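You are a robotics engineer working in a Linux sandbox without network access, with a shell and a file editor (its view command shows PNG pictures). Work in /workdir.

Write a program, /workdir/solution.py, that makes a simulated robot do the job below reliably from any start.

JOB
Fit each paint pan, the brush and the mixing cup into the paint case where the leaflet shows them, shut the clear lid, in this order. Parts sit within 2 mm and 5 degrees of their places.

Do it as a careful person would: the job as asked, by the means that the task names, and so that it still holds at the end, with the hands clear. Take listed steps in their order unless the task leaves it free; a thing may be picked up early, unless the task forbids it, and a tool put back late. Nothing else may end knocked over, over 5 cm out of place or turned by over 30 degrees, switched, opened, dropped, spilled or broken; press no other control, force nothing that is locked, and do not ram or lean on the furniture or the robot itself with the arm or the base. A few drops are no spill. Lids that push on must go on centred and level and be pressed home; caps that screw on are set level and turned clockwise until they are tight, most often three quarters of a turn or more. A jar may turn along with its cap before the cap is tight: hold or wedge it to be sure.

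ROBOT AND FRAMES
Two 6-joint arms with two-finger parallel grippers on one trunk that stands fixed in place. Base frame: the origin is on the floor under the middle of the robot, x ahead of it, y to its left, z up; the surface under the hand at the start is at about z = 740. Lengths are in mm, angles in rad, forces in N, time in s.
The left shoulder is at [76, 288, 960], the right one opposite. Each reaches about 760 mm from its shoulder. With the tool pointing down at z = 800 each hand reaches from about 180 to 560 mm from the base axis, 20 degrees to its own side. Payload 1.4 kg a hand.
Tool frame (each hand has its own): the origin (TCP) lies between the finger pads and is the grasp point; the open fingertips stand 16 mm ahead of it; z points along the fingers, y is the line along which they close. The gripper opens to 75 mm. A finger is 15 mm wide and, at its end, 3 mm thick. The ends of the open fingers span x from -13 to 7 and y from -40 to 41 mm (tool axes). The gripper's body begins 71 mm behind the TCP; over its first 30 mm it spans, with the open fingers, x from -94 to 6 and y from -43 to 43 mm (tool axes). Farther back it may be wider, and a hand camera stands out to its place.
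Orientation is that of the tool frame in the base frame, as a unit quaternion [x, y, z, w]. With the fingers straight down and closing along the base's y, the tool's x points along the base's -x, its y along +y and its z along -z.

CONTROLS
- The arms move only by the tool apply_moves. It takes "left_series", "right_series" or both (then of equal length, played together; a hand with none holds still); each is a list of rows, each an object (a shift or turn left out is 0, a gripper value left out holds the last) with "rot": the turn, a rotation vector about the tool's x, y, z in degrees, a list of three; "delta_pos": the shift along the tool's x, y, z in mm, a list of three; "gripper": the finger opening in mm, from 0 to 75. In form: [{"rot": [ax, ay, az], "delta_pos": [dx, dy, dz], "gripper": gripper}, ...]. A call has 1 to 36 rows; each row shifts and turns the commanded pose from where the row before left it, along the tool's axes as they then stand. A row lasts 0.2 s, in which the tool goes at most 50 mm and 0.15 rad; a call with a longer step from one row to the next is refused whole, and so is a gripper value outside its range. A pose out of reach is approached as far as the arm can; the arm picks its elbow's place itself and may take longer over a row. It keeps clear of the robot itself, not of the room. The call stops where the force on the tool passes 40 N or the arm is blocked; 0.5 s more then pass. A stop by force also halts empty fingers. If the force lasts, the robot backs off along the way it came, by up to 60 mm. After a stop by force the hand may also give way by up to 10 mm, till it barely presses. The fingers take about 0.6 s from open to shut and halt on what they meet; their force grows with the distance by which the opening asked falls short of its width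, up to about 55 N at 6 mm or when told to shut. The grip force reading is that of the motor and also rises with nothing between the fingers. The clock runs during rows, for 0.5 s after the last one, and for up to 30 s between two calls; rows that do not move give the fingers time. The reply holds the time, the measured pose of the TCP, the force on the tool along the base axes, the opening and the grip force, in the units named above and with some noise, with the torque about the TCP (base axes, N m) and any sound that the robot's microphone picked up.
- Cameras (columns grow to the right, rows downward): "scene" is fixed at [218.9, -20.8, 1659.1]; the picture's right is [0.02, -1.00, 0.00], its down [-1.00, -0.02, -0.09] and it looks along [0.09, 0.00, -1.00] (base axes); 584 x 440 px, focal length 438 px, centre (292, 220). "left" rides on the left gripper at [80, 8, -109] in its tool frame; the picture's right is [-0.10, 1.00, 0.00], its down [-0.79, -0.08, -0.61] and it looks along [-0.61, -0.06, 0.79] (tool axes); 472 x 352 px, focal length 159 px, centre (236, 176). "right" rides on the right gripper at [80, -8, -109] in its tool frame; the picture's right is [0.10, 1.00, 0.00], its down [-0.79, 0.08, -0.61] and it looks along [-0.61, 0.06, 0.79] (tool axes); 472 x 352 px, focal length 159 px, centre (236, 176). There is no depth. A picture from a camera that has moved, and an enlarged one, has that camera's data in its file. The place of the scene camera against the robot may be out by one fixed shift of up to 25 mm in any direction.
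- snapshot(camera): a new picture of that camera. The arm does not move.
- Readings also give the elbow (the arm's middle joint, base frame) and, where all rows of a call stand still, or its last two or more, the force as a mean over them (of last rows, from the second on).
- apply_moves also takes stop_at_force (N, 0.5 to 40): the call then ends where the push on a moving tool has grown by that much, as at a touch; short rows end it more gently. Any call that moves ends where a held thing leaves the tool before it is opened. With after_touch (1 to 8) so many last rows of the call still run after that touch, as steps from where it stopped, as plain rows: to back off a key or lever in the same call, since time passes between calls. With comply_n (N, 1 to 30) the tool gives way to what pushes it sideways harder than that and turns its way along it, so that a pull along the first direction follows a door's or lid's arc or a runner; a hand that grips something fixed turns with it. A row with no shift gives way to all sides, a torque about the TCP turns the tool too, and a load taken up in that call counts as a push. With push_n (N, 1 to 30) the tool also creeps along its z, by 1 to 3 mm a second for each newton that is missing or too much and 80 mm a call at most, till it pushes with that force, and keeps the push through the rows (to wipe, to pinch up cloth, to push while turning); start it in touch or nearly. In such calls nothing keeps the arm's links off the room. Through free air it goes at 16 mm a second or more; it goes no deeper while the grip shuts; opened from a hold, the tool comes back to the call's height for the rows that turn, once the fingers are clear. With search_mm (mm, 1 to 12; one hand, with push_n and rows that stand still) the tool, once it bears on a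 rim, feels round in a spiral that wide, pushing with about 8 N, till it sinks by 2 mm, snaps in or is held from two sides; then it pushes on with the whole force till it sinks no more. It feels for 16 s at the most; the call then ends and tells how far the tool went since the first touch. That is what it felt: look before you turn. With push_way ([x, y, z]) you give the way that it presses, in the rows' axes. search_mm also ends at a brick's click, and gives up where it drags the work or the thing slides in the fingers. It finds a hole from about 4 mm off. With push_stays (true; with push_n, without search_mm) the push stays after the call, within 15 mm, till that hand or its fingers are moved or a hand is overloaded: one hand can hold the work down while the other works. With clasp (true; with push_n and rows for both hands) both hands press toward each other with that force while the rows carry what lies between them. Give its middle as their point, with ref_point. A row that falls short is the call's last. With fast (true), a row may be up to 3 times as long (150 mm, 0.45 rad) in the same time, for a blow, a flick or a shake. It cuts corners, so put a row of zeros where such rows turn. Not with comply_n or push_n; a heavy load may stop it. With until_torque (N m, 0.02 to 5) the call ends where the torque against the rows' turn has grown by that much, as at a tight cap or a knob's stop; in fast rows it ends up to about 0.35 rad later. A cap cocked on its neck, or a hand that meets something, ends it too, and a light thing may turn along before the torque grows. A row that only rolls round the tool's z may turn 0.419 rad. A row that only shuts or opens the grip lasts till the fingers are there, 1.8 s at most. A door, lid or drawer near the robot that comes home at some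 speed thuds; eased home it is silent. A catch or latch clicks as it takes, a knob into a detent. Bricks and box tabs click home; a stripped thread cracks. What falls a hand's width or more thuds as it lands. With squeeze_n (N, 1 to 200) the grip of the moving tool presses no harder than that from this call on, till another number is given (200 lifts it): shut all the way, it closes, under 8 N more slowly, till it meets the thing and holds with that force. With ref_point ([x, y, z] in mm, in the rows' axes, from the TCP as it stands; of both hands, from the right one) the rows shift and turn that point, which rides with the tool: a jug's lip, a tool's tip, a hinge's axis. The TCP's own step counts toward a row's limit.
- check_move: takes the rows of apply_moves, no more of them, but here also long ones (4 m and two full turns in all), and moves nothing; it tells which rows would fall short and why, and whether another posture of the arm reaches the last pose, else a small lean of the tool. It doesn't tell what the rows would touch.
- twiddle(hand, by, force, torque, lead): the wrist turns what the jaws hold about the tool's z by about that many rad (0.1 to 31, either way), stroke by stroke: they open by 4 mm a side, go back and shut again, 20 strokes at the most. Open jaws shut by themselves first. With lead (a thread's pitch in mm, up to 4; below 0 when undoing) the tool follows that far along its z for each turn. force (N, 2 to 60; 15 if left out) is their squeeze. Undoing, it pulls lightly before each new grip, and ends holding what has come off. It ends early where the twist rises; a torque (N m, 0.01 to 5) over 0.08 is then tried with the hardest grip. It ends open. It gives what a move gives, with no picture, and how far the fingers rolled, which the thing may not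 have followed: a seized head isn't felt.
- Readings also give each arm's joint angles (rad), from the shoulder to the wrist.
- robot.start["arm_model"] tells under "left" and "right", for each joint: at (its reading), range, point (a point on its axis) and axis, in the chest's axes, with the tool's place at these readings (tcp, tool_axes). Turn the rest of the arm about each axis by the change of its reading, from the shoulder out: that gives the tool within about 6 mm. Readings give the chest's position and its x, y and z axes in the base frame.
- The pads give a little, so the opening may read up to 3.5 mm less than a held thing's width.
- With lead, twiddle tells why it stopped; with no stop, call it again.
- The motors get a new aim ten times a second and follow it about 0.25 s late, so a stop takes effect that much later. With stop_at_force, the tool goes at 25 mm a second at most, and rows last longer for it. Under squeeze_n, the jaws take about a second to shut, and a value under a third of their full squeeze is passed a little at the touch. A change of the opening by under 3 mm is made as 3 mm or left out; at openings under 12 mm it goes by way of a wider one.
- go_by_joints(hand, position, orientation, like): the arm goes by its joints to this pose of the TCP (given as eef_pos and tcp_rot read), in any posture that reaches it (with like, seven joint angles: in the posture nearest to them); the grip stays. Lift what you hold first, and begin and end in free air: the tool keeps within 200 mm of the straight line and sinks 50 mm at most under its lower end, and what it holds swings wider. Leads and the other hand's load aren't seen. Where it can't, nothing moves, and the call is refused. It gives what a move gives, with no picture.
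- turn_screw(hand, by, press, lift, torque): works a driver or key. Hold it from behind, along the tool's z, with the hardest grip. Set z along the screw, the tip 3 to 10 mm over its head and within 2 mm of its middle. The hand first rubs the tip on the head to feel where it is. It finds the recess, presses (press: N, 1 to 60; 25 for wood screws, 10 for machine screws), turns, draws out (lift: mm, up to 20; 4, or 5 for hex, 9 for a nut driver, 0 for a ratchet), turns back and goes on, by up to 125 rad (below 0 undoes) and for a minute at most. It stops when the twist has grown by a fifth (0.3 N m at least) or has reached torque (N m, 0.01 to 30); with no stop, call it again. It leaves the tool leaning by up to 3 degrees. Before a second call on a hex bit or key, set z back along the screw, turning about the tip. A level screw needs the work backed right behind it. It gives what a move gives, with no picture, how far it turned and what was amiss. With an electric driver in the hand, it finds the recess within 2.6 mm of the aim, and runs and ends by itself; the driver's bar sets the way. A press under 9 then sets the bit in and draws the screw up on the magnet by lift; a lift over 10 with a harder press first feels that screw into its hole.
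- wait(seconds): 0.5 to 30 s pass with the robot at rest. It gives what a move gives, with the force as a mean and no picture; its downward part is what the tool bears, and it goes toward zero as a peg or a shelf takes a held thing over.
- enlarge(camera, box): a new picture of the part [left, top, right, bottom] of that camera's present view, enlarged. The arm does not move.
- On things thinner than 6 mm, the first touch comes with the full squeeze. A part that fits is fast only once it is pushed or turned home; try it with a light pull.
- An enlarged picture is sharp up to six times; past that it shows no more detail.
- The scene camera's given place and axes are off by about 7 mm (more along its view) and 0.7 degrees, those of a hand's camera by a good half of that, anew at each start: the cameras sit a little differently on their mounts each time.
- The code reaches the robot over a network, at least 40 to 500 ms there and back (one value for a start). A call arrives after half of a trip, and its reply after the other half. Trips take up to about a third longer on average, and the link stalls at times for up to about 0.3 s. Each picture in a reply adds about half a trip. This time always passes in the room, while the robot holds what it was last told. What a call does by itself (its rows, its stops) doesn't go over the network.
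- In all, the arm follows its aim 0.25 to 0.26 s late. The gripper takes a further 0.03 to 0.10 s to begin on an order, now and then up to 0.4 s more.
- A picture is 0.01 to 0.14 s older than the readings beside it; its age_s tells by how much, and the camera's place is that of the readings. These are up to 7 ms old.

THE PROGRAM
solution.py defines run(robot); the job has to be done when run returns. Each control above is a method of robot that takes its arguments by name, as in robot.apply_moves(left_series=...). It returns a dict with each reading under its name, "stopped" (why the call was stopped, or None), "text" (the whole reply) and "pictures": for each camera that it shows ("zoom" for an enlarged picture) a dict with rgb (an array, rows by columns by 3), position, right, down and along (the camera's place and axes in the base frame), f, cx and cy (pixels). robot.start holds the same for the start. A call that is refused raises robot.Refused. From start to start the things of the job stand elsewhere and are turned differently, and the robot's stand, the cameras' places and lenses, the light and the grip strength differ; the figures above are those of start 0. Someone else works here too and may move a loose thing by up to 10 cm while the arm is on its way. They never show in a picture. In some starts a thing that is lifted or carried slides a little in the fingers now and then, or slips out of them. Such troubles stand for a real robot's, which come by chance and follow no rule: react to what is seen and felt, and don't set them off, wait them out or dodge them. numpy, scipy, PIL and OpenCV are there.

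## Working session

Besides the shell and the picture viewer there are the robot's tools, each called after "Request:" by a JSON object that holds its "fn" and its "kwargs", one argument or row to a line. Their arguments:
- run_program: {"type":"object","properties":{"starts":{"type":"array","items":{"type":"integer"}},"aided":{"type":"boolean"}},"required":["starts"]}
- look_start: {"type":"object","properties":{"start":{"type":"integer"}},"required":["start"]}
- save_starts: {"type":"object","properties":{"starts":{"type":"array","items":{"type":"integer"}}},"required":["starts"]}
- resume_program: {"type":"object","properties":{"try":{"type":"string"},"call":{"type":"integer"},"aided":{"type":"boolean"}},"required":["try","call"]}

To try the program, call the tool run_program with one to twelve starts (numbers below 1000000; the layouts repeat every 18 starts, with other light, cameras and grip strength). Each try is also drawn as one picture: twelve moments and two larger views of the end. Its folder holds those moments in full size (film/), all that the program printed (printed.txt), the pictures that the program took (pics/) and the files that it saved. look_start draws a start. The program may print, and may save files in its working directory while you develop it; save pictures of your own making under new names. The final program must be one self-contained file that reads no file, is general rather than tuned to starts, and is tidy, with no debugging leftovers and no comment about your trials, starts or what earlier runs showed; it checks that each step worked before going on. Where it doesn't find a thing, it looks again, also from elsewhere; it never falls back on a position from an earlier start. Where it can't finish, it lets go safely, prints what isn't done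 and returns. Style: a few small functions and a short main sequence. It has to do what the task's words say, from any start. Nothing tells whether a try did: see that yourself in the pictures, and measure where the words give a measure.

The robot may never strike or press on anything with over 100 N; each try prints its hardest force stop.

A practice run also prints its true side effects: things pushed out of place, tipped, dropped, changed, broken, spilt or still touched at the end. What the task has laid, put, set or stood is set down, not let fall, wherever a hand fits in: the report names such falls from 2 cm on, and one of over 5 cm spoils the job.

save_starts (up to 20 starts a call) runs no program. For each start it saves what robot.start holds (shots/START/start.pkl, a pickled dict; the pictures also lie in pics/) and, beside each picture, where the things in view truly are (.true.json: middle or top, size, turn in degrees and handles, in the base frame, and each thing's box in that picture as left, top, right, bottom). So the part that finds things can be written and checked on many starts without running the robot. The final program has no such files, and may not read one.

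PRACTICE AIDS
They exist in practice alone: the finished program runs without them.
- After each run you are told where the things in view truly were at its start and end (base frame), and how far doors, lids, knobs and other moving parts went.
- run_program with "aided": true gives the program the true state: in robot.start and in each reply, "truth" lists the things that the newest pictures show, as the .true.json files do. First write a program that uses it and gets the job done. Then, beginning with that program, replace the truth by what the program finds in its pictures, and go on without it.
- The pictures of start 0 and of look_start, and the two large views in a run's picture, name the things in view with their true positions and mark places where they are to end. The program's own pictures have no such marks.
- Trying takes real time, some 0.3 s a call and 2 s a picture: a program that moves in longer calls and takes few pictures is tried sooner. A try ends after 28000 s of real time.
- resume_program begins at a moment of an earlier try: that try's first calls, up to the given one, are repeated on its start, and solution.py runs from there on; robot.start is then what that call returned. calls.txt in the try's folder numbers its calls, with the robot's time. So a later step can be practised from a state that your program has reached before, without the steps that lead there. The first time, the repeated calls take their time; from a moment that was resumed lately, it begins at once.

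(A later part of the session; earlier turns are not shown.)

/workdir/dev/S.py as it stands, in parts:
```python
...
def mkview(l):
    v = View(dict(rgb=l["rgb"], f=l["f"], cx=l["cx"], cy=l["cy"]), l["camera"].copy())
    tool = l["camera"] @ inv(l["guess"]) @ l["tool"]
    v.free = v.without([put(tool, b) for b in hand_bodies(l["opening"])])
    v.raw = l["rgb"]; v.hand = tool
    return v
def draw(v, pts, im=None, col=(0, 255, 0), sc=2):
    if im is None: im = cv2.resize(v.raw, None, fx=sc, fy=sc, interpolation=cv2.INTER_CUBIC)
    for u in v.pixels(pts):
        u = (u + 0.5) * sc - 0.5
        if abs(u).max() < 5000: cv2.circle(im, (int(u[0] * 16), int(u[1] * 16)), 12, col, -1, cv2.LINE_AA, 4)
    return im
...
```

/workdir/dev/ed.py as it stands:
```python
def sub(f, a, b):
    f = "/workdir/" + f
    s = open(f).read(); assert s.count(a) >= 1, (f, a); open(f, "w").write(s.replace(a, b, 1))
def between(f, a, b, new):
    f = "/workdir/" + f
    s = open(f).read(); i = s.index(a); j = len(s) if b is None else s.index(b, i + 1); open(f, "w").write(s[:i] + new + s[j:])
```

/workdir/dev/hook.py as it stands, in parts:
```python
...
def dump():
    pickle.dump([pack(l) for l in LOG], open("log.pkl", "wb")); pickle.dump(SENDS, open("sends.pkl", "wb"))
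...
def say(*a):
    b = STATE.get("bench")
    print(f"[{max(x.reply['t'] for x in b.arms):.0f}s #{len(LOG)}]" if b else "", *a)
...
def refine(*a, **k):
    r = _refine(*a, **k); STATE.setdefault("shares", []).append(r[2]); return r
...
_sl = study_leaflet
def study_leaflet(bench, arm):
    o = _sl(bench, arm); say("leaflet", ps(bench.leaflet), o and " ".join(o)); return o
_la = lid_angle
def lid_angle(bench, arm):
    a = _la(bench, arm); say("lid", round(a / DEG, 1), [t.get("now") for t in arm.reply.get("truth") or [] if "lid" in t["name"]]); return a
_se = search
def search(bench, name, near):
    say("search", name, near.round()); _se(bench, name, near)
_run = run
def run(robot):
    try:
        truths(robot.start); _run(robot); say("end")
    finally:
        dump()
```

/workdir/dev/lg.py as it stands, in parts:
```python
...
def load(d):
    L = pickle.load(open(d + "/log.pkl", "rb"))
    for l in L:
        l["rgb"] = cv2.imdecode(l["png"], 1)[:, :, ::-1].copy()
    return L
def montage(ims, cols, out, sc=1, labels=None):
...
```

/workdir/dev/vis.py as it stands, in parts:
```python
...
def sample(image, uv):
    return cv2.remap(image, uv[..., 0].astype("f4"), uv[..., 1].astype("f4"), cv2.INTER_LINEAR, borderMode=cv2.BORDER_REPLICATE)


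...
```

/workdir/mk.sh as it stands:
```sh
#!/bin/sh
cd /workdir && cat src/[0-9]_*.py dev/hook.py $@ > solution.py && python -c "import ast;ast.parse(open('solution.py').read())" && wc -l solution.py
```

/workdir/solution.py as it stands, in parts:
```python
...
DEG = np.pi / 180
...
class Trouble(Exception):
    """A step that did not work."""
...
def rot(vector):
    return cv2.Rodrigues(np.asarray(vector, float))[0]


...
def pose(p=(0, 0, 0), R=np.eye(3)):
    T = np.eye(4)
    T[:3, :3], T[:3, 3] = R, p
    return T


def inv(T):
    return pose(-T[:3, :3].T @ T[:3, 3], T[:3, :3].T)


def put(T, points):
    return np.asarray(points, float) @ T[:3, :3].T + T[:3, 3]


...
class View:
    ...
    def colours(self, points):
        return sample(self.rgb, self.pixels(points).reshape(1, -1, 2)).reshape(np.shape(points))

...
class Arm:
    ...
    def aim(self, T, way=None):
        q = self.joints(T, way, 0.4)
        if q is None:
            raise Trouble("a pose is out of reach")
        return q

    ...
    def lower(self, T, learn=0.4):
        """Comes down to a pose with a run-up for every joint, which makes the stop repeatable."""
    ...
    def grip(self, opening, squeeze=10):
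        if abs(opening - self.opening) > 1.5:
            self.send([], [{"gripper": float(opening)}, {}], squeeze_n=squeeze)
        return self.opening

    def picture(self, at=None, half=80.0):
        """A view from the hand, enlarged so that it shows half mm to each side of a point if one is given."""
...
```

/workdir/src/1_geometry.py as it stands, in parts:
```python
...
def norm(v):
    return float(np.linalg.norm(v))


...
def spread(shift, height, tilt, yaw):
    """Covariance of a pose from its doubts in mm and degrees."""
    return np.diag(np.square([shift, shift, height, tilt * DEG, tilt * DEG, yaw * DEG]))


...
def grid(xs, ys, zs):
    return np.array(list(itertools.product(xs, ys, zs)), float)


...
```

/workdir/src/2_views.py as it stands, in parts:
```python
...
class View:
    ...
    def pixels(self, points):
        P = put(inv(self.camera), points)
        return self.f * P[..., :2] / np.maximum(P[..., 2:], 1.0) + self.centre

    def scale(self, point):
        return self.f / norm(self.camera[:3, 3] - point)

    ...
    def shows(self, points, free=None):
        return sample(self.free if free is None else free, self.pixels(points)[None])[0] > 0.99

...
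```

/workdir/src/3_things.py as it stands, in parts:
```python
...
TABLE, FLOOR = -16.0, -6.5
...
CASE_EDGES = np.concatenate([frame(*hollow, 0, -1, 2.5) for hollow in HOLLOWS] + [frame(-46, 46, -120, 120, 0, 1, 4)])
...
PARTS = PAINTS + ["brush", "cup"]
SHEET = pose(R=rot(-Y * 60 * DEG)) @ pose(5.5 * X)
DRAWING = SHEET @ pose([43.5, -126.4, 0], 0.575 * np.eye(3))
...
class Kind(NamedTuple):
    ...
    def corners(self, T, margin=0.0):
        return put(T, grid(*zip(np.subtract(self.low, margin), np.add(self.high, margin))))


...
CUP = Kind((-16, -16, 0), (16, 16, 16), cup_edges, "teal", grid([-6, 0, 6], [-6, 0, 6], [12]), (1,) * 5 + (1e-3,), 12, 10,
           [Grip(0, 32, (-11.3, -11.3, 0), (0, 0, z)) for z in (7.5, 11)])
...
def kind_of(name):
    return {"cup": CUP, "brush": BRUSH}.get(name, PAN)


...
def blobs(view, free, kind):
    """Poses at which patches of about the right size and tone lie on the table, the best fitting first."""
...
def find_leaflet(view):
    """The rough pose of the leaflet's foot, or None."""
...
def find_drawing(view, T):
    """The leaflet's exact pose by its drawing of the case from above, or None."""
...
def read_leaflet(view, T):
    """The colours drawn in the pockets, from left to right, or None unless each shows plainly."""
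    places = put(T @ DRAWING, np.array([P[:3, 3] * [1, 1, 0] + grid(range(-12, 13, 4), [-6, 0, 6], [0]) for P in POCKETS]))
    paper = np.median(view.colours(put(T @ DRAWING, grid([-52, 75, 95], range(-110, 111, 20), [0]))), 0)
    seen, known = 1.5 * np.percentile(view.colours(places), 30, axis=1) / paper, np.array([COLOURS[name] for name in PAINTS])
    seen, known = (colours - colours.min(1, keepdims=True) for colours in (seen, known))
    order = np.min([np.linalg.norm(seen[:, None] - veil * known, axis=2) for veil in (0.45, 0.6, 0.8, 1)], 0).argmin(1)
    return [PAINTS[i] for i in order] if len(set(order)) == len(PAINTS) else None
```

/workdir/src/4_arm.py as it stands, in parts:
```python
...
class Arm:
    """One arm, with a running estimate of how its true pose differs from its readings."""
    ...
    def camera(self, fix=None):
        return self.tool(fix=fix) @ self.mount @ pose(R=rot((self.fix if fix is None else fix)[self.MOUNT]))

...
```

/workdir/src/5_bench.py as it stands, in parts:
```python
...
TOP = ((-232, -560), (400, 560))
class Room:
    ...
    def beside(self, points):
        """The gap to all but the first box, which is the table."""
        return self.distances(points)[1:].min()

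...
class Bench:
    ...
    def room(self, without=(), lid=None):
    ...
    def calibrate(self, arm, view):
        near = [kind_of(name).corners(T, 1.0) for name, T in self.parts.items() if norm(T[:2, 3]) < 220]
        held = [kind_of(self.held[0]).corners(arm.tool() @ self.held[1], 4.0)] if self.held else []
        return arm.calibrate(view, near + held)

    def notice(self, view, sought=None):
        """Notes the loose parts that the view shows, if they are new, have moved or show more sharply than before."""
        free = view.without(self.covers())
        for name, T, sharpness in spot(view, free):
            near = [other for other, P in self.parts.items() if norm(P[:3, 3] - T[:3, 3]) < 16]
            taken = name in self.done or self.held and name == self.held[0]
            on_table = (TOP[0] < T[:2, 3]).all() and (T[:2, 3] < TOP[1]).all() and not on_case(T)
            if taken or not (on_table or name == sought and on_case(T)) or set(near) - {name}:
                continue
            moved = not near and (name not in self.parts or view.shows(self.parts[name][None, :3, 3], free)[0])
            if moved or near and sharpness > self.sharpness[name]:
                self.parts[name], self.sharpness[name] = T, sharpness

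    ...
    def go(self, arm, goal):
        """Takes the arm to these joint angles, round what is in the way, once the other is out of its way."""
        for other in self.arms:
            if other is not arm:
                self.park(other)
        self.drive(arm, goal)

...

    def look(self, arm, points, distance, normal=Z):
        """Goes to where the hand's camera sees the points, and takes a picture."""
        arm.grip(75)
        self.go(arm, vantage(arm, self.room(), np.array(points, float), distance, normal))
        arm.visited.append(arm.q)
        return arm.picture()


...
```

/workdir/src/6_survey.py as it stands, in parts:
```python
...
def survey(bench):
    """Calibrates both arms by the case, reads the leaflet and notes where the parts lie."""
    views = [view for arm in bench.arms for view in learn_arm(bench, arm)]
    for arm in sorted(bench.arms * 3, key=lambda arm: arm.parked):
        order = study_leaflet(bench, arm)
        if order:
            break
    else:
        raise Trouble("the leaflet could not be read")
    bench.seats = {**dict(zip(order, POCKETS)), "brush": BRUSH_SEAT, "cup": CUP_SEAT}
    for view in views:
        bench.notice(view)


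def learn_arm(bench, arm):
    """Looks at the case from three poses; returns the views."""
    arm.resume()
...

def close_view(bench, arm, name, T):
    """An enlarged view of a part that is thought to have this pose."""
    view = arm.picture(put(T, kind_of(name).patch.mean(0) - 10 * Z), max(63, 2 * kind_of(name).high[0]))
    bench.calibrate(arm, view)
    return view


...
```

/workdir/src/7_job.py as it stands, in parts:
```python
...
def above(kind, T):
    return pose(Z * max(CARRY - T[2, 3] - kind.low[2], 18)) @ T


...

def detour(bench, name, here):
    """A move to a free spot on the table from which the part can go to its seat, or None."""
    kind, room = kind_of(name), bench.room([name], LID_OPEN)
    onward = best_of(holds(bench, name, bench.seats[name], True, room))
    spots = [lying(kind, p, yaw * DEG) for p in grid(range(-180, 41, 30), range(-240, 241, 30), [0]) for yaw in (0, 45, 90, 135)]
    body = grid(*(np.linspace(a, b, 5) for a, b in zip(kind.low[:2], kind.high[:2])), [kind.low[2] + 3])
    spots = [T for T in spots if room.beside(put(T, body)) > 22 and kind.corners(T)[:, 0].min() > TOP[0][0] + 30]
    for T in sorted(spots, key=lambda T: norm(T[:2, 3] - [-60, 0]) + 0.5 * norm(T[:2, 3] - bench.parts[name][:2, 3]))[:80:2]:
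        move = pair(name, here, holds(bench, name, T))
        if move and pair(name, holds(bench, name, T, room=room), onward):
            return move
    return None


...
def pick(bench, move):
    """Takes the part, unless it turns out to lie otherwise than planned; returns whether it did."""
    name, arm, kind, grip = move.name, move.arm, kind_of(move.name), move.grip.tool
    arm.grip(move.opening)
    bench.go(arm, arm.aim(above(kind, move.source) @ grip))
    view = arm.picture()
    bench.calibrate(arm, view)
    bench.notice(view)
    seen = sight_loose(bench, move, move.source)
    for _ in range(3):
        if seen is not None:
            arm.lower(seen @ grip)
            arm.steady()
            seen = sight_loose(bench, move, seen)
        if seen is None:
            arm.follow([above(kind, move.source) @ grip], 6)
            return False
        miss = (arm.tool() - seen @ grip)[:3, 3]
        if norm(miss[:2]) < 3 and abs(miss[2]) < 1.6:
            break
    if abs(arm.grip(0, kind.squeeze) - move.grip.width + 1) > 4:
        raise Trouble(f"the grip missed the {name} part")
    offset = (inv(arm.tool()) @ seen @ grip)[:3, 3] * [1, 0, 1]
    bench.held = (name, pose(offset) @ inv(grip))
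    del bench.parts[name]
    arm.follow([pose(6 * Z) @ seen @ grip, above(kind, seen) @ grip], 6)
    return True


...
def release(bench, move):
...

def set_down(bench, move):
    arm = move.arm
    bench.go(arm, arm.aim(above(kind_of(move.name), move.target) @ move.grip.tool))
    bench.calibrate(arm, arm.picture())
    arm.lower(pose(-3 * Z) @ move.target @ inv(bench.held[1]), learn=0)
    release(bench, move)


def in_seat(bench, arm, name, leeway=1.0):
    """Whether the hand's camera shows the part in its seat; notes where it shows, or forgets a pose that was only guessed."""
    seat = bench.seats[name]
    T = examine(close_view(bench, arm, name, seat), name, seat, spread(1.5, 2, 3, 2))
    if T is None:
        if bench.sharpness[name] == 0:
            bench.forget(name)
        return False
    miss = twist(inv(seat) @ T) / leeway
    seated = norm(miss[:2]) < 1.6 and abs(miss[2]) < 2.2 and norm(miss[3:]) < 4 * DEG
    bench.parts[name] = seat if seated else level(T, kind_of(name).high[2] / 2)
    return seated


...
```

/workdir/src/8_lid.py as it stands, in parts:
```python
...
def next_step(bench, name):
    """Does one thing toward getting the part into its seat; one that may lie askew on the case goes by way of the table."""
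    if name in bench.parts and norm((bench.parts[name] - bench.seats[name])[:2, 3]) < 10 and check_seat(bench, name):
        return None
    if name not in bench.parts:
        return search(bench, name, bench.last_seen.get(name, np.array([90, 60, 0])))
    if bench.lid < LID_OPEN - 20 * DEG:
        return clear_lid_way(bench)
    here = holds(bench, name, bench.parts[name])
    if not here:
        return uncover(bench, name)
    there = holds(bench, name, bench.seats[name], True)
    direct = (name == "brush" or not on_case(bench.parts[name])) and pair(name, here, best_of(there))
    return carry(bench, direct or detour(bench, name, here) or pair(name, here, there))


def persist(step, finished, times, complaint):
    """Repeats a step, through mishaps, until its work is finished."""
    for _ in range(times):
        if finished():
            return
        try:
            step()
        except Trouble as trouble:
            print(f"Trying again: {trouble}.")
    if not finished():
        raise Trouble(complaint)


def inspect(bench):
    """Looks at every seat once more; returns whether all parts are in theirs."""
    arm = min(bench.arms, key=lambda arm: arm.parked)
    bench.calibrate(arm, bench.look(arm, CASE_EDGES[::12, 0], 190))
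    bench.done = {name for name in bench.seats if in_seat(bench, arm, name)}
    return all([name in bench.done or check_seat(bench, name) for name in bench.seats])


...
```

View /workdir/view/m.png

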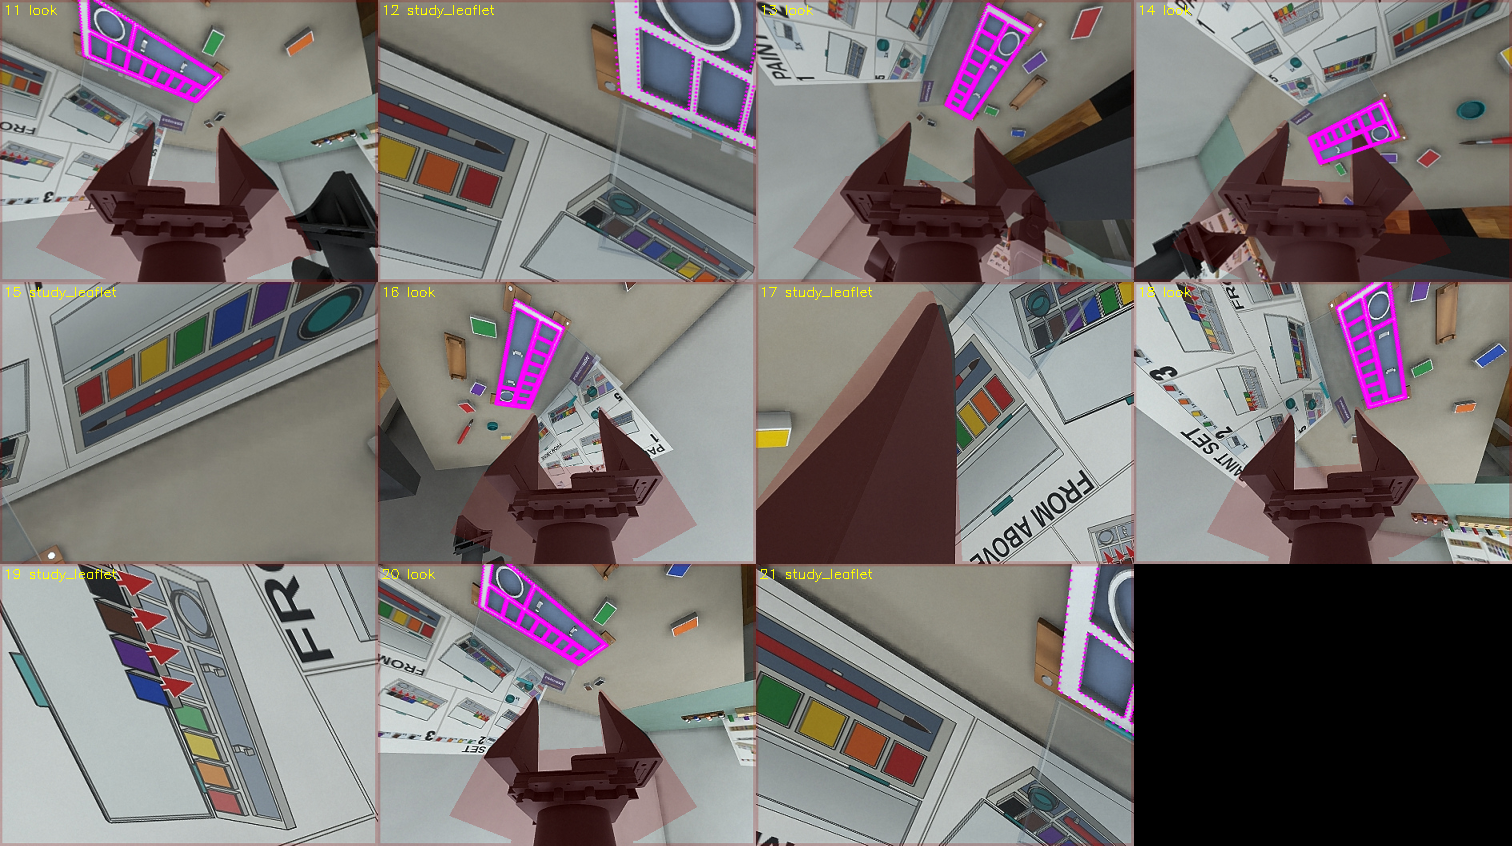

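```bash
cd /workdir && ls runs/026_start33 | head; ls -la runs/026_start33/log.pkl; ls runs/026_start33/pics | grep png | head -24 | tr '\n' ' '; python - <<'EOF'
import glob,cv2,numpy as np
fs=sorted(glob.glob('/workdir/runs/026_start33/pics/*.png'),key=lambda f:int(f.split('/')[-1].split('_')[0]))
print(len(fs))
ims=[cv2.resize(cv2.imread(f),(472,352)) for f in fs[:24]]
for im,f in zip(ims,fs): cv2.putText(im,f.split('/')[-1],(5,15),0,0.5,(0,255,255),1)
sel=[ims[i] for i in range(12,min(24,len(ims)))]
cv2.imwrite('/workdir/view/m.png',np.vstack([np.hstack(sel[i:i+4]) for i in range(0,len(sel)//4*4,4)]))
EOF
```

```text
calls.txt
film
film.png
log.pkl
pics
printed.txt
sends.pkl
solution.py
-rw-r--r-- 1 agent agent 89950884 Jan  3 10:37 runs/026_start33/log.pkl
000_left.png 000_right.png 000_scene.png 002_zoom.png 006_left.png 007_zoom.png 010_left.png 013_left.png 015_zoom.png 022_right.png 023_zoom.png 026_right.png 029_right.png 032_right.png 033_zoom.png 038_right.png 039_zoom.png 043_zoom.png 049_right.png 061_left.png 062_zoom.png 068_left.png 069_zoom.png 072_left.png 1241
```

View /workdir/view/m.png

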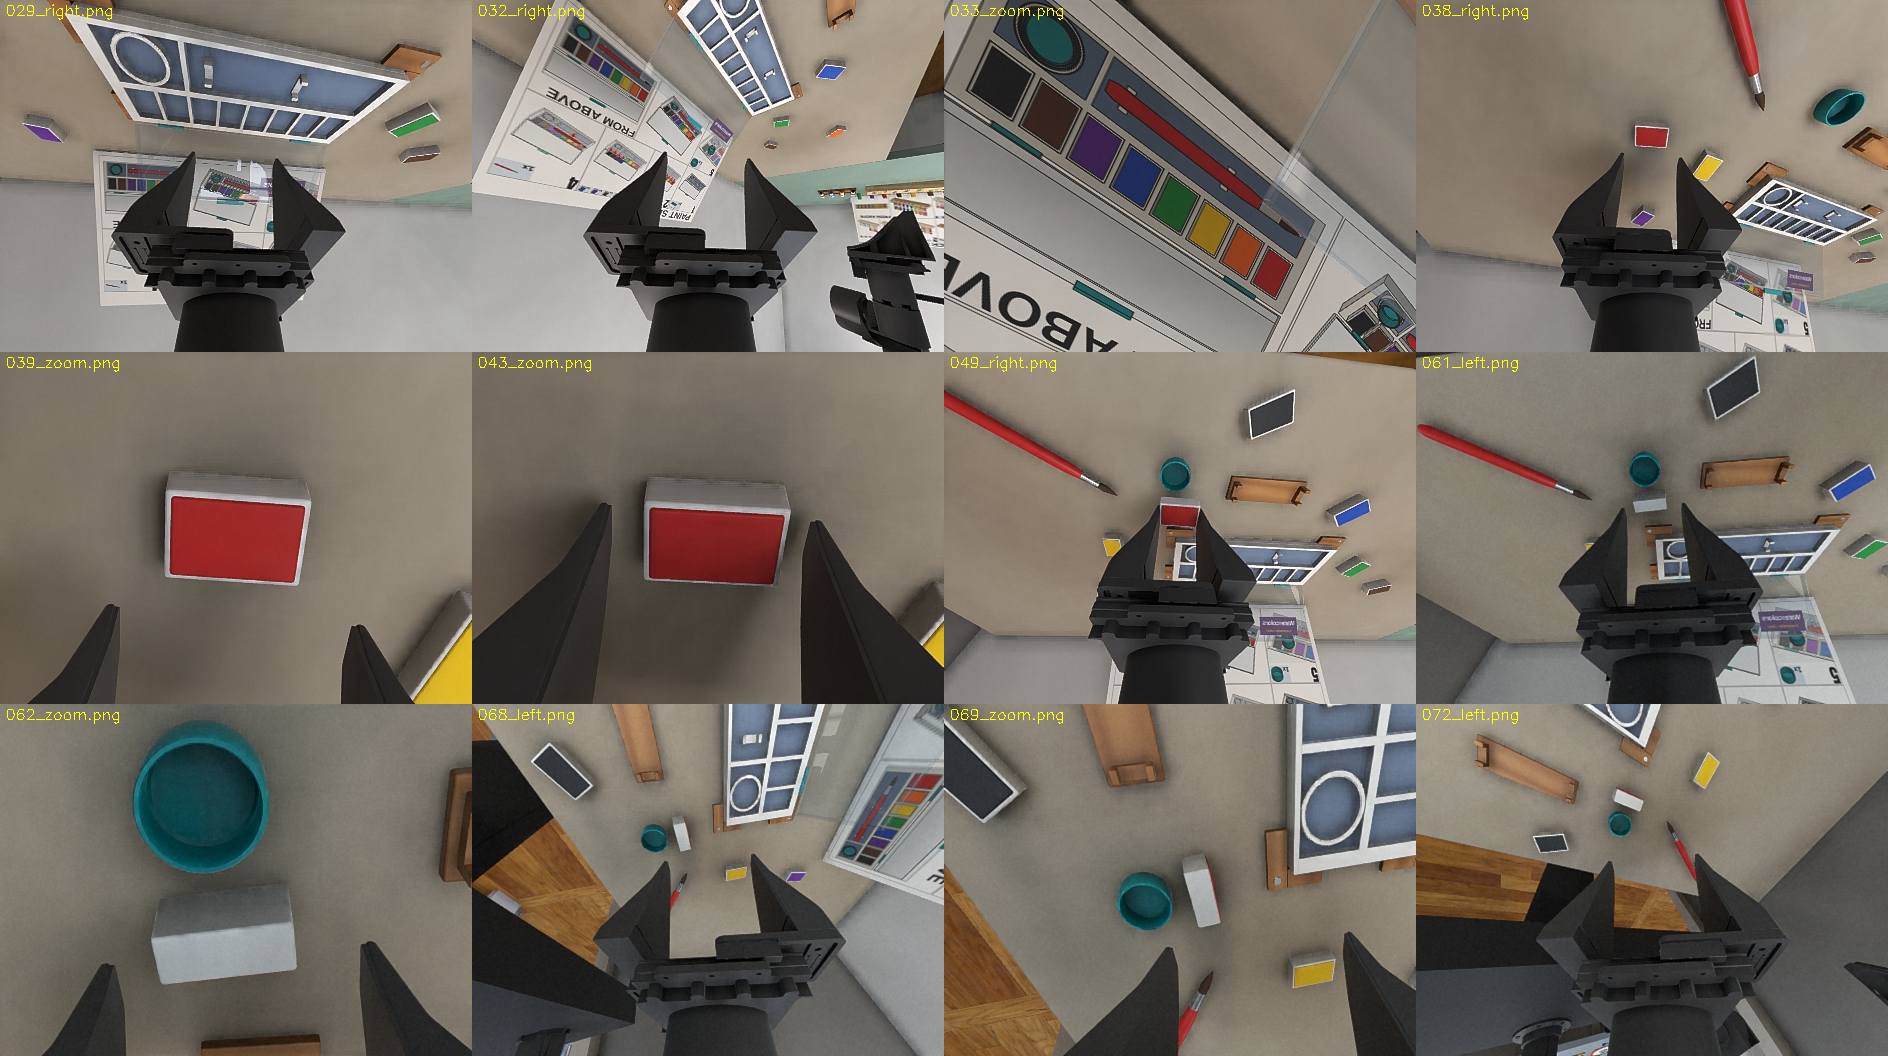

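```bash
cd /workdir && cat dev/lg.py | head -20; python - <<'EOF'
import pickle
L=pickle.load(open('/workdir/runs/026_start33/log.pkl','rb'))
pickle.dump(L[:120],open('/workdir/runs/026_start33/log.pkl','wb'))
for i in (12,13,15,16,17,18,19,20,22): print(i,L[i]['tag'],{k:v[:2,3].round().tolist() for k,v in L[i]['parts'].items()})
EOF
cat > /tmp/c.py <<'EOF'
exec(open('/workdir/dev/S.py').read())
L=load('runs/026_start33')
cup=np.array([327-465,-26-100,-8.])
for i in range(24):
    l=L[i]; v=mkview(l)
    if not v.shows(cup[None])[0]: continue
    ray=v.camera[:3,3]-cup
    bl=[T for T in blobs(v,v.free,CUP) if norm(T[:2,3]-cup[:2])<25]
    t=sample(v.tone['teal']/v.light, v.pixels(cup+grid([-8,0,8],[0],[0]))[None])
    print(i,l['tag'].split('/')[-2:],l['side'],f'elev {ray[2]/norm(ray):.2f} sc {v.scale(cup):.2f}',t.round(),[(T[:2,3].round(),refine(v,CUP,T,spread(3,1,.5,5),4,v.free)[1:]) for T in bl])
EOF
python /tmp/c.py
```

```text
import pickle, sys, cv2, numpy as np
def load(d):
    L = pickle.load(open(d + "/log.pkl", "rb"))
    for l in L:
        l["rgb"] = cv2.imdecode(l["png"], 1)[:, :, ::-1].copy()
    return L
def montage(ims, cols, out, sc=1, labels=None):
    ims=[cv2.resize(np.ascontiguousarray(i),None,fx=sc,fy=sc,interpolation=cv2.INTER_CUBIC if sc>1 else cv2.INTER_AREA) for i in ims]
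    H=max(i.shape[0] for i in ims);W=max(i.shape[1] for i in ims)
    rows=(len(ims)+cols-1)//cols
    M=np.zeros((rows*H,cols*W,3),np.uint8)
    for j,im in enumerate(ims):
        if labels: cv2.putText(im,str(labels[j]),(3,14),0,0.45,(255,255,0),1)
        M[(j//cols)*H:(j//cols)*H+im.shape[0],(j%cols)*W:(j%cols)*W+im.shape[1]]=im
    cv2.imwrite(out,M[:,:,::-1])
if __name__=="__main__":
    L=load(sys.argv[1]); idx=eval(sys.argv[2]) if len(sys.argv)>2 else range(len(L))
    idx=[i for i in idx if i<len(L)]
    for i in idx: print(i,L[i]["tag"],L[i]["side"],round(L[i]["f"]),L[i]["camera"][:3,3].round())
    montage([L[i]["rgb"] for i in idx], int(sys.argv[3]) if len(sys.argv)>3 else 4,"view/m.png",float(sys.argv[4]) if len(sys.argv)>4 else 1,[f"{i} {L[i]['tag']}" for i in idx])
12 carry/carry/pick {'blue': [-108.0, 95.0], 'brown': [59.0, 287.0], 'green': [-1.0, 189.0], 'red': [-40.0, -290.0], 'yellow': [-27.0, -209.0], 'purple': [100.0, -250.0], 'black': [-11.0, 165.0]}
13 pick/sight_loose/close_view {'blue': [-108.0, 95.0], 'brown': [59.0, 287.0], 'green': [-1.0, 189.0], 'red': [-40.0, -290.0], 'yellow': [-27.0, -209.0], 'purple': [100.0, -250.0], 'black': [-11.0, 165.0], 'cup': [-138.0, -126.0]}
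15 carry/carry/set_down {'blue': [-108.0, 95.0], 'brown': [59.0, 287.0], 'green': [-1.0, 189.0], 'yellow': [-27.0, -209.0], 'purple': [100.0, -250.0], 'black': [-11.0, 165.0], 'cup': [-138.0, -126.0]}
16 carry/carry/pick {'blue': [-108.0, 95.0], 'brown': [59.0, 287.0], 'green': [-1.0, 189.0], 'yellow': [-27.0, -209.0], 'purple': [100.0, -250.0], 'black': [-11.0, 165.0], 'cup': [-138.0, -126.0], 'red': [-117.0, -119.0]}
17 pick/sight_loose/close_view {'blue': [-108.0, 95.0], 'brown': [59.0, 287.0], 'green': [-1.0, 189.0], 'yellow': [-27.0, -209.0], 'purple': [100.0, -250.0], 'black': [-196.0, -49.0], 'cup': [-139.0, -125.0], 'red': [-117.0, -119.0], 'brush': [-149.0, -260.0]}
18 search/search/look {'blue': [-108.0, 95.0], 'brown': [59.0, 287.0], 'green': [-1.0, 189.0], 'yellow': [-27.0, -209.0], 'purple': [100.0, -250.0], 'black': [-196.0, -49.0], 'cup': [-139.0, -125.0], 'brush': [-149.0, -260.0]}
19 next_step/search/search {'blue': [-108.0, 95.0], 'brown': [59.0, 287.0], 'green': [-1.0, 189.0], 'yellow': [-27.0, -209.0], 'purple': [100.0, -251.0], 'black': [-196.0, -49.0], 'cup': [-139.0, -125.0], 'brush': [-149.0, -260.0]}
20 search/search/look {'blue': [-108.0, 95.0], 'brown': [59.0, 287.0], 'green': [-1.0, 189.0], 'yellow': [-27.0, -210.0], 'purple': [100.0, -251.0], 'black': [-196.0, -49.0], 'cup': [-140.0, -126.0], 'brush': [-149.0, -260.0]}
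22 search/search/look {'blue': [-108.0, 95.0], 'brown': [59.0, 287.0], 'green': [-1.0, 189.0], 'yellow': [-27.0, -210.0], 'purple': [100.0, -251.0], 'black': [-194.0, -50.0], 'cup': [-140.0, -126.0], 'brush': [-146.0, -264.0]}
6 ['learn_arm', 'look'] right elev 0.96 sc 0.52 [[66. 62. 64.]] [(array([-138., -127.]), ('case', np.float64(1.0)))]
12 ['carry', 'pick'] right elev 0.65 sc 0.62 [[91. 90. 83.]] [(array([-139., -125.]), ('cup', np.float64(1.0)))]
15 ['carry', 'set_down'] right elev 0.94 sc 0.89 [[ 83.  91. 103.]] [(array([-137., -127.]), ('cup', np.float64(0.984375)))]
16 ['carry', 'pick'] left elev 0.95 sc 0.89 [[105. 110. 127.]] [(array([-138., -126.]), ('cup', np.float64(0.921875)))]
17 ['sight_loose', 'close_view'] left elev 0.95 sc 3.84 [[ 84. 109. 122.]] [(array([-139., -126.]), ('cup', np.float64(1.0)))]
18 ['search', 'look'] left elev 0.89 sc 0.72 [[100.  98. 100.]] [(array([-139., -126.]), ('cup', np.float64(0.9090909090909091)))]
19 ['search', 'search'] left elev 0.89 sc 1.48 [[ 95. 101. 105.]] [(array([-140., -127.]), ('cup', np.float64(0.9545454545454546)))]
20 ['search', 'look'] left elev 0.95 sc 0.63 [[84. 79. 87.]] [(array([-138., -128.]), ('cup', np.float64(1.0)))]
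21 ['search', 'search'] left elev 0.95 sc 1.33 [[86. 88. 82.]] [(array([-138., -128.]), ('cup', np.float64(0.9375)))]
22 ['search', 'look'] right elev 0.79 sc 0.59 [[79. 82. 87.]] [(array([-139., -123.]), ('cup', np.float64(1.0)))]
23 ['search', 'search'] right elev 0.79 sc 1.29 [[79. 79. 90.]] [(array([-139., -122.]), ('cup', np.float64(0.9838709677419355)))]
```

```bash
cd /workdir && rm -rf runs/026_start33/pics/[1-9][0-9][0-9]*_* 2>/dev/null; cat > /tmp/p.py <<'EOF'
exec(open('dev/ed.py').read())
# leaflet
between('src/6_survey.py', 'def study_leaflet', 'def search', '''def study_leaflet(bench, arm):
    """Notes where the leaflet stands; returns the order of the colours in it, or None."""
    foot, facing = bench.leaflet, rot(-Y * 25 * DEG) @ Z
    if foot is None:
        sheet = put(pose([150, 0, TABLE]) @ SHEET, grid([20, 60, 120, 200], np.linspace(-200, 200, 7), [0]))
        view = bench.look(arm, np.r_[sheet, CASE_EDGES[::25, 0]], 310, facing)
        foot = find_leaflet(view) if bench.calibrate(arm, view) else None
    else:
        view = bench.look(arm, np.r_[put(foot @ DRAWING, 1.3 * CASE_EDGES[::12, 0]), CASE_EDGES[::60, 0]], 260, facing)
        bench.calibrate(arm, view)
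    if foot is None:
        return None
    close = arm.picture(put(foot, DRAWING[:3, 3]), 120)
    bench.leaflet = find_drawing(close, foot)
    if bench.leaflet is None:
        return None
    bench.notice(view)
    return read_leaflet(close, bench.leaflet)


''')
sub('src/3_things.py', '''    paper = np.median(view.colours(put(T @ DRAWING, grid([-52, 75, 95], range(-110, 111, 20), [0]))), 0)
''', '''    margins = put(T @ DRAWING, grid([-52, 75, 95], range(-110, 111, 20), [0]))
    if not view.shows(places.mean(1)).all() or not view.shows(margins).any():
        return None
    paper = np.median(view.colours(margins[view.shows(margins)]), 0)
''')
# know all parts first; one pass a search
sub('src/6_survey.py', '''    for view in views:
        bench.notice(view)
''', '''    for view in views:
        bench.notice(view)
    for name in PARTS:
        with contextlib.suppress(Trouble):
            search(bench, name)
''')
between('src/6_survey.py', 'def search', 'def close_view', '''def search(bench, name):
    """Looks over the table, outward from where the part was last seen or from the case, until it is found."""
    near = bench.last_seen.get(name, np.zeros(3))
    regions = [[*near[:2], TABLE]] * (name in bench.last_seen) + grid([-130, 20, 160], range(-400, 401, 160), [TABLE]).tolist()
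    for centre in np.array(sorted(regions, key=lambda p: norm(p[:2] - near[:2]))):
        if name in bench.parts:
            return
        arm = min(bench.arms, key=lambda a: norm((centre + a.origin - a.chain.point[0])[:2]) + 120 * a.parked)
        with contextlib.suppress(Trouble):
            view = bench.look(arm, centre + grid([-80, 0, 80], [-90, 0, 90], [0]), 240)
            bench.calibrate(arm, view)
            bench.notice(view, name)
            bench.notice(arm.picture(centre, 150), name)
    if name not in bench.parts:
        raise Trouble(f"the {name} part is not in sight")


''')
sub('src/8_lid.py', 'search(bench, name, bench.last_seen.get(name, np.array([90, 60, 0])))', 'search(bench, name)')
sub('dev/hook.py', '''def search(bench, name, near):
    say("search", name, near.round()); _se(bench, name, near)''', '''def search(bench, name):
    if name not in bench.parts: say("search", name)
    _se(bench, name)''')
sub('src/5_bench.py', 'if moved or near and sharpness > self.sharpness[name]:', 'if moved or sharpness > self.sharpness[name]:')
# spot is checked again before a part is set down
sub('src/7_job.py' if 'def detour' in open('src/7_job.py').read() else 'src/6_survey.py', 'def detour(', '''def roomy(room, kind, T, margin):
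    """Whether a part lying at this pose would be well on the table and have this much room round it."""
    body = grid(*(np.linspace(a, b, 5) for a, b in zip(kind.low[:2], kind.high[:2])), [kind.low[2] + 3])
    return room.beside(put(T, body)) > margin and kind.corners(T)[:, 0].min() > TOP[0][0] + 30


def detour(''')
sub('src/7_job.py', '''    body = grid(*(np.linspace(a, b, 5) for a, b in zip(kind.low[:2], kind.high[:2])), [kind.low[2] + 3])
    spots = [T for T in spots if room.beside(put(T, body)) > 22 and kind.corners(T)[:, 0].min() > TOP[0][0] + 30]
''', '''    spots = [T for T in spots if roomy(room, kind, T, 22)]
''')
between('src/7_job.py', 'def set_down', 'def in_seat', '''def set_down(bench, move):
    """Lays the part back where it was, or on its spot on the table if that is still free."""
    arm, kind = move.arm, kind_of(move.name)
    bench.hover(arm, above(kind, move.target) @ move.grip.tool)
    if move.target is not move.source and not roomy(bench.room(), kind, move.target, 12):
        raise Trouble("another part lies in the way")
    arm.lower(pose(-3 * Z) @ move.target @ inv(bench.held[1]), learn=0)
    release(bench, move)


''')
sub('src/7_job.py', '''    bench.go(arm, arm.aim(above(kind, move.source) @ grip))
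    view = arm.picture()
    bench.calibrate(arm, view)
    bench.notice(view)
''', '''    bench.hover(arm, above(kind, move.source) @ grip)
''')
sub('src/5_bench.py', '''    def look(self, arm, points''', '''    def hover(self, arm, T):
        """Goes to a tool pose and notes what shows from there."""
        self.go(arm, arm.aim(T))
        view = arm.picture()
        self.calibrate(arm, view)
        self.notice(view)

    def look(self, arm, points''')
between('src/8_lid.py', 'def persist', 'def inspect', '''def persist(step, finished, times, complaint):
    """Repeats a step, through a few mishaps, until its work is finished."""
    mishaps = 0
    while not finished():
        if times == 0 or mishaps == 6:
            raise Trouble(complaint)
        times -= 1
        try:
            step()
        except Trouble as trouble:
            mishaps += 1
            print(f"Trying again: {trouble}.")


''')
EOF
python /tmp/p.py && cat > dev/e11.py <<'EOF'
def fill_case(bench):
    say({k: v[:2, 3].round().tolist() for k, v in bench.parts.items()}, bench.origin.round())
    raise Trouble("survey only")
EOF
./mk.sh dev/e9.py; grep -n "def search" -B3 src/6_survey.py | head; grep -n "def in_seat" -B4 src/7_job.py; python -m pyflakes solution.py 2>/dev/null | head
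```

```text
1605 solution.py
55-    return read_leaflet(close, bench.leaflet)
56-
57-
58:def search(bench, name):
190-    arm.lower(pose(-3 * Z) @ move.target @ inv(bench.held[1]), learn=0)
191-    release(bench, move)
192-
193-
194:def in_seat(bench, arm, name, leeway=1.0):
```

Request:
{"fn": "run_program", "kwargs": {
  "starts": [32,33]
}}

```text
start 32: the program ran to its end; ended at 990 s after 454 calls; force stops 0; side effects: none; picture: runs/027_start32/film.png
truly, at the start (base frame, mm): red paint pan middle [305.0, -52.0, 747.0], turned 31.0 degrees; orange paint pan middle [250.0, 296.0, 747.0], turned 83.0 degrees; yellow paint pan middle [425.0, -205.0, 747.0], turned -85.0 degrees; green paint pan middle [332.0, 160.0, 747.0], turned -80.0 degrees; blue paint pan middle [225.0, 180.0, 747.0], turned -57.0 degrees; purple paint pan middle [327.0, 20.0, 747.0], turned 162.0 degrees; brown paint pan middle [540.0, 340.0, 747.0], turned -22.0 degrees; black paint pan middle [487.0, 339.0, 747.0], turned -78.0 degrees; paint brush middle [297.0, -183.0, 746.0], turned -105.0 degrees; mixing cup middle [372.0, -139.0, 748.0], turned 2.0 degrees; clear lid middle [501.0, 100.0, 787.0], turned to 130.0 degrees (shut 0.0, open 130.0); paint case middle [415.0, 100.0, 749.0], turned -90.0 degrees; leaflet middle [621.0, -29.0, 873.0], turned -101.0 degrees
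truly, at the end (base frame, mm): red paint pan middle [434.0, 198.0, 756.0], turned -90.0 degrees; orange paint pan middle [435.0, 170.0, 756.0], turned -90.0 degrees; yellow paint pan middle [435.0, 142.0, 756.0], turned 90.0 degrees; green paint pan middle [435.0, 115.0, 756.0], turned -90.0 degrees; blue paint pan middle [435.0, 86.0, 756.0], turned -90.0 degrees; purple paint pan middle [435.0, 58.0, 756.0], turned 90.0 degrees; brown paint pan middle [435.0, 30.0, 756.0], turned -90.0 degrees; black paint pan middle [434.0, 3.0, 756.0], turned -90.0 degrees; paint brush middle [392.0, 129.0, 758.0], turned -90.0 degrees; mixing cup middle [391.0, 14.0, 757.0], turned -63.0 degrees; clear lid middle [414.0, 100.0, 765.0], turned to -0.0 degrees (shut 0.0, open 130.0); paint case middle [415.0, 100.0, 749.0], turned -90.0 degrees
truly, parts that move: clear lid turns from 0 (shut) to 130 (open) degrees: 130 at the start, -0 to 130 on the way, -0 at the end
-1.3 tilt [-11.2  -7. ] | guess [-16.  -90.5  21.1] sh 0.88 op 31.1 
[868s #131]        lower want [-21.5 -84.5   1.6] got [-20.1 -83.9   2.2] yaw -1.1 tilt [-10.7 -10.5] F [1.2, -0.7, 3.2]
[870s #131]        slide_in want [-33.5 -84.    1.4] got [-25.  -83.2   1.6] yaw -1.0 tilt [ -9.6 -10.9] F [1.7, -0.3, 1.8]
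[872s #131]        slide_in want [-30.1 -98.   -2. ] got [-23.  -87.1   0.4] yaw -1.6 tilt [-10.4  -9.5] F [-0.9, -1.3, 1.8]
[874s #131]        slide_in want [-30.  -93.3  -7.3] got [-23.1 -85.2  -2.4] yaw -1.5 tilt [-10.3  -9.9] F [0.6, -0.3, 2.3]
[878s #131]        slide_in want [-25.5 -88.4  -8.6] got [-23.8 -85.   -5.8] yaw -0.5 tilt [-2.4 -2.8] F [-7.1, -5.5, 2.3]
[878s #132]   cal right False [ 0.  0. -0.  0.  0.  0.]
[878s #132]    sight_held cup [-25.4 -85.5  -4. ] yaw -0.5 tilt [-4.4 -0.1] | guess [-23.8 -85.   -5.8] sh 0.89 op 31.1 
[883s #133]    in_seat cup [-23.1 -86.3  -6.8] yaw 0.0 tilt [-3.2  1.2] | guess [-23.  -86.   -6.5] sh 0.89 op 40.0 
[899s #135]    in_seat cup [-23.5 -86.   -7.7] yaw 0.0 tilt [-0.1  0.2] | guess [-23.  -86.   -6.5] sh 1.00 op 75.1 
[905s #137]   cal right False [-0. -0.  0.  0.  0.  0.]
[905s #137]    in_seat red [19.7 97.5 -6.8] yaw 89.7 tilt [-0.3  0.6] | guess [20.  98.  -6.5] sh 1.00 op 75.1 
[905s #138]   cal right False [-0. -0.  0.  0.  0.  0.]
[905s #138]    in_seat orange [20.  69.2 -6.8] yaw 89.7 tilt [-0.3  0.9] | guess [20.  70.  -6.5] sh 1.00 op 75.1 
[905s #139]    in_seat yellow [20.2 41.3 -6.8] yaw 89.5 tilt [-0.3  0.7] | guess [20.  42.  -6.5] sh 1.00 op 75.1 
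[905s #140]    in_seat green [20.2 13.4 -6.7] yaw 89.8 tilt [-0.2  0.3] | guess [20.  14.  -6.5] sh 1.00 op 75.1 
[905s #141]    in_seat blue [ 20.1 -14.1  -6.8] yaw 89.7 tilt [-0.2  0.3] | guess [ 20.  -14.   -6.5] sh 1.00 op 75.1 
[905s #142]    in_seat purple [ 20.  -42.1  -6.6] yaw 89.8 tilt [ 0.2 -0.2] | guess [ 20.  -42.   -6.5] sh 1.00 op 75.1 
[905s #143]    in_seat brown [ 20.  -70.   -6.3] yaw 89.9 tilt [ 0.  -0.1] | guess [ 20.  -70.   -6.5] sh 1.00 op 75.1 
[905s #144]    in_seat black [ 19.9 -97.8  -6.7] yaw 89.8 tilt [-0.2  0. ] | guess [ 20.  -98.   -6.5] sh 1.00 op 75.1 
[905s #145]    in_seat brush [-23.1  28.8   2. ] yaw -90.1 tilt [-0.  -0.1] | guess [-23.  28.   2.] sh 1.00 op 75.1 
[905s #146]    in_seat cup [-23.3 -86.3  -7.6] yaw 0.0 tilt [-0.5  1.2] | guess [-23.  -86.   -6.5] sh 1.00 op 75.1 
[956s #149] lid 2.2 []
[979s #151] lid -0.3 []
Done: all parts are in their places and the lid is shut.
[990s #151] end

start 33: the program ran to its end; ended at 310 s after 123 calls; force stops 0; side effects: none; picture: runs/027_start33/film.png
truly, at the start (base frame, mm): red paint pan middle [425.0, -189.0, 747.0], turned -162.0 degrees; orange paint pan middle [358.0, 406.0, 747.0], turned 133.0 degrees; yellow paint pan middle [438.0, -109.0, 747.0], turned 90.0 degrees; green paint pan middle [464.0, 288.0, 747.0], turned -108.0 degrees; blue paint pan middle [357.0, 195.0, 747.0], turned -133.0 degrees; purple paint pan middle [564.0, -149.0, 747.0], turned 76.0 degrees; brown paint pan middle [523.0, 386.0, 747.0], turned 33.0 degrees; black paint pan middle [270.0, 51.0, 747.0], turned 26.0 degrees; paint brush middle [316.0, -159.0, 746.0], turned -122.0 degrees; mixing cup middle [327.0, -26.0, 748.0], turned 164.0 degrees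; clear lid middle [551.0, 100.0, 787.0], turned to 130.0 degrees (shut 0.0, open 130.0); paint case middle [465.0, 100.0, 749.0], turned -90.0 degrees
truly, at the end (base frame, mm): red paint pan middle [286.0, 129.0, 747.0], turned -92.0 degrees; orange paint pan middle [358.0, 406.0, 747.0], turned 133.0 degrees; yellow paint pan middle [438.0, -109.0, 747.0], turned 90.0 degrees; green paint pan middle [464.0, 288.0, 747.0], turned -108.0 degrees; blue paint pan middle [357.0, 195.0, 747.0], turned -133.0 degrees; purple paint pan middle [564.0, -149.0, 747.0], turned 76.0 degrees; brown paint pan middle [523.0, 386.0, 747.0], turned 33.0 degrees; black paint pan middle [270.0, 51.0, 747.0], turned 26.0 degrees; paint brush middle [316.0, -159.0, 746.0], turned -122.0 degrees; mixing cup middle [327.0, -26.0, 748.0], turned 164.0 degrees; clear lid middle [551.0, 100.0, 787.0], turned to 130.0 degrees (shut 0.0, open 130.0); paint case middle [465.0, 100.0, 749.0], turned -90.0 degrees
truly, parts that move: clear lid turns from 0 (shut) to 130 (open) degrees: 130 at the start, 130 to 130 on the way, 130 at the end
F [1.6, 0.1, 3.3]
[216s #30]    sight_loose red [-181.3   23.   -14.3] yaw -91.9 tilt [ 0.  -0.5] | guess [-181.    22.5  -13.9] sh 1.00 op 51.6 
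Trying again: the grip missed the red part.
[226s #30] MOVE red left w36 o52 lean 0 tip 7.5 [-181.   23.  -14.] -> [20. 98. -6.] -90
[228s #32]    sight_loose red [-181.    22.2  -13.8] yaw -92.1 tilt [ 0.  -0.4] | guess [-181.3   22.9  -14.3] sh 1.00 op 52.1 
[232s #32]        lower want [-181.    22.2    9.7] got [-180.9   22.9   10.1] F [0.9, 0.5, 2.7]
[233s #33]    sight_loose red [-181.2   22.7  -14.3] yaw -92.0 tilt [ 0.3 -0.5] | guess [-181.    22.2  -13.8] sh 1.00 op 52.1 
Trying again: the grip missed the red part.
[244s #33] MOVE red left w36 o52 lean 0 tip 7.5 [-181.   23.  -14.] -> [20. 98. -6.] -90
[247s #35]    sight_loose red [-180.9   22.3  -13.7] yaw -91.9 tilt [ 0.1 -0.3] | guess [-181.2   22.6  -14.3] sh 1.00 op 51.6 
[251s #35]        lower want [-180.9   22.2    9.8] got [-180.    22.3    9.8] F [1.3, 0.8, 3.2]
[252s #36]    sight_loose red [-181.1   22.7  -14.4] yaw -92.0 tilt [ 0.3 -0.5] | guess [-180.9   22.2  -13.7] sh 1.00 op 51.6 
Trying again: the grip missed the red part.
[262s #36] MOVE red left w36 o52 lean 0 tip 7.5 [-181.   23.  -14.] -> [20. 98. -6.] -90
[264s #38]    sight_loose red [-181.1   22.2  -13.6] yaw -92.1 tilt [ 0.2 -0.4] | guess [-181.    22.6  -14.4] sh 1.00 op 52.1 
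[268s #38]        lower want [-181.    22.2    9.9] got [-181.6   22.4   10.3] F [1.6, 0.6, 3.8]
[269s #39]    sight_loose red [-181.3   22.6  -14.4] yaw -91.9 tilt [ 0.1 -0.5] | guess [-181.    22.2  -13.6] sh 1.00 op 52.1 
Trying again: the grip missed the red part.
[280s #39] MOVE red left w36 o52 lean 0 tip 7.5 [-181.   22.  -14.] -> [20. 98. -6.] -90
[282s #41]    sight_loose red [-181.2   22.6  -13.5] yaw -92.0 tilt [ 0.2 -0.4] | guess [-181.3   22.5  -14.4] sh 1.00 op 51.6 
[286s #41]        lower want [-181.2   22.5   10. ] got [-181.2   22.2   10.6] F [0.3, 0.2, 3.3]
[287s #42]    sight_loose red [-181.1   22.6  -14.5] yaw -92.0 tilt [ 0.4 -0.5] | guess [-181.2   22.5  -13.5] sh 1.00 op 51.6 
[291s #42]        lower want [-181.    22.5    9. ] got [-181.    22.8    9.6] F [0.7, 0.1, 3.1]
[292s #43]    sight_loose red [-181.1   22.7  -14.5] yaw -91.9 tilt [ 0.1 -0.4] | guess [-181.    22.5  -14.5] sh 1.00 op 51.6 
Trying again: the grip missed the red part.
Gave up: the red part is not in its place. Not done: red, orange, yellow, green, blue, purple, brown, black, brush, cup, lid.
[310s #43] end
```

```bash
cd /workdir && grep -h "fingers" runs/02[4-7]_*/printed.txt | awk '{printf "%s %s %s %s %s %s | ", substr($4,1,1), $6,$7,$8,$9,$10} NR%4==0{print ""}'; grep -E "fingers|MOVE|search" runs/027_start33/printed.txt | head -9; cat > /tmp/c.py <<'EOF'
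exec(open('/workdir/dev/S.py').read())
L=load('runs/027_start33')
ims=[]
for i in (0,2,29,5,7):
    l=L[i]; v=mkview(l)
    op=l['opening']; print(i,l['tag'],op,l['f'])
    mount=[m for m in L[i:] if m['side']==l['side']][3]['mount'] if i<10 else l['mount']
    fix=l['fix']
    v.camera=mount@pose(R=rot(fix[Arm.MOUNT]))
    ims.append(draw(v,np.array([[6.0, s * (op / 2 + 1.8), 15.5] for s in (-1, 1)]),sc=1.3))
light=np.max([mkview(L[i]).rgb.max(2) for i in (0,2)],0)
dark=(light < 0.55 * np.median(light[:40]) + 15).astype('u1')*255
ims.append(cv2.resize(np.dstack([dark]*3),None,fx=1.3,fy=1.3))
montage(ims,3,'view/m.png')
EOF
python /tmp/c.py
```

```text
l [-5.17 -0.7 2.77]   | r [ 3.78 0.25 -3.86]  | l [ 1.93 -3.44 -1.86]  | r [-3.46 -0.71 1.85]   | 
l [-2.6 -2.62 3.18]   | r [-4.87 -1.35 1.41]   | l [2.72 1.5 1.32]   | r [-2.1 -0.56 2.38]   | 
l [-1.31 -2.72 1.87]   | r [-2.26 4.73 6.19]   | l [-0.07 1.94 -0.24]   | r [ 1.89 -0.86 -4.4 ] | 
l [ 3.93 -0.11 -7.46]  | r [-1.64 -0.77 4.84]   | l [-3.58 2.97 -2.23]   | r [-3.86 3.42 0.48]   | 
l [-3.6 -3.33 1.24]   | r [ 2.02 3.84 -1.3 ] | l [ 8.11 -0.22 -2.41]  | r [-0.34 0.79 -0.87]   | 
l [-0.15 -3.84 -6.92]   | r [ 0.04 0.39 -4.47]  | l [0.08 1.51 0.89]   | r [ 5.24 1.14 -3.28]  | 
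l [ 8.11 -0.22 -2.41]  | r [-0.17 0.82 -0.9 ]  | l [-0.67 -3.61 -6.05]   | r [ 0.21 0.34 -4.51]  | 
[14s #3]   fingers left True [-0.67 -3.61 -6.05]
[55s #8]   fingers right True [ 0.21  0.34 -4.51]
[76s #12] search orange
[121s #20] MOVE red right w36 o52 lean 12 tip 7.5 [ -40. -290.  -16.] -> [-180.   30.  -16.] 90
[169s #24] MOVE red left w36 o52 lean 0 tip 7.5 [-179.   31.  -16.] -> [20. 98. -6.] -90
[208s #27] MOVE red left w36 o52 lean 0 tip 7.5 [-181.   23.  -14.] -> [20. 98. -6.] -90
[226s #30] MOVE red left w36 o52 lean 0 tip 7.5 [-181.   23.  -14.] -> [20. 98. -6.] -90
[244s #33] MOVE red left w36 o52 lean 0 tip 7.5 [-181.   23.  -14.] -> [20. 98. -6.] -90
[262s #36] MOVE red left w36 o52 lean 0 tip 7.5 [-181.   23.  -14.] -> [20. 98. -6.] -90
0 run/survey/learn_arm 75.1 552.4
2 run/survey/learn_arm 75.1 552.4
29 pick/sight_loose/close_view 51.6 581.3
5 run/survey/learn_arm 75.1 549.8
7 run/survey/learn_arm 75.1 549.8
```

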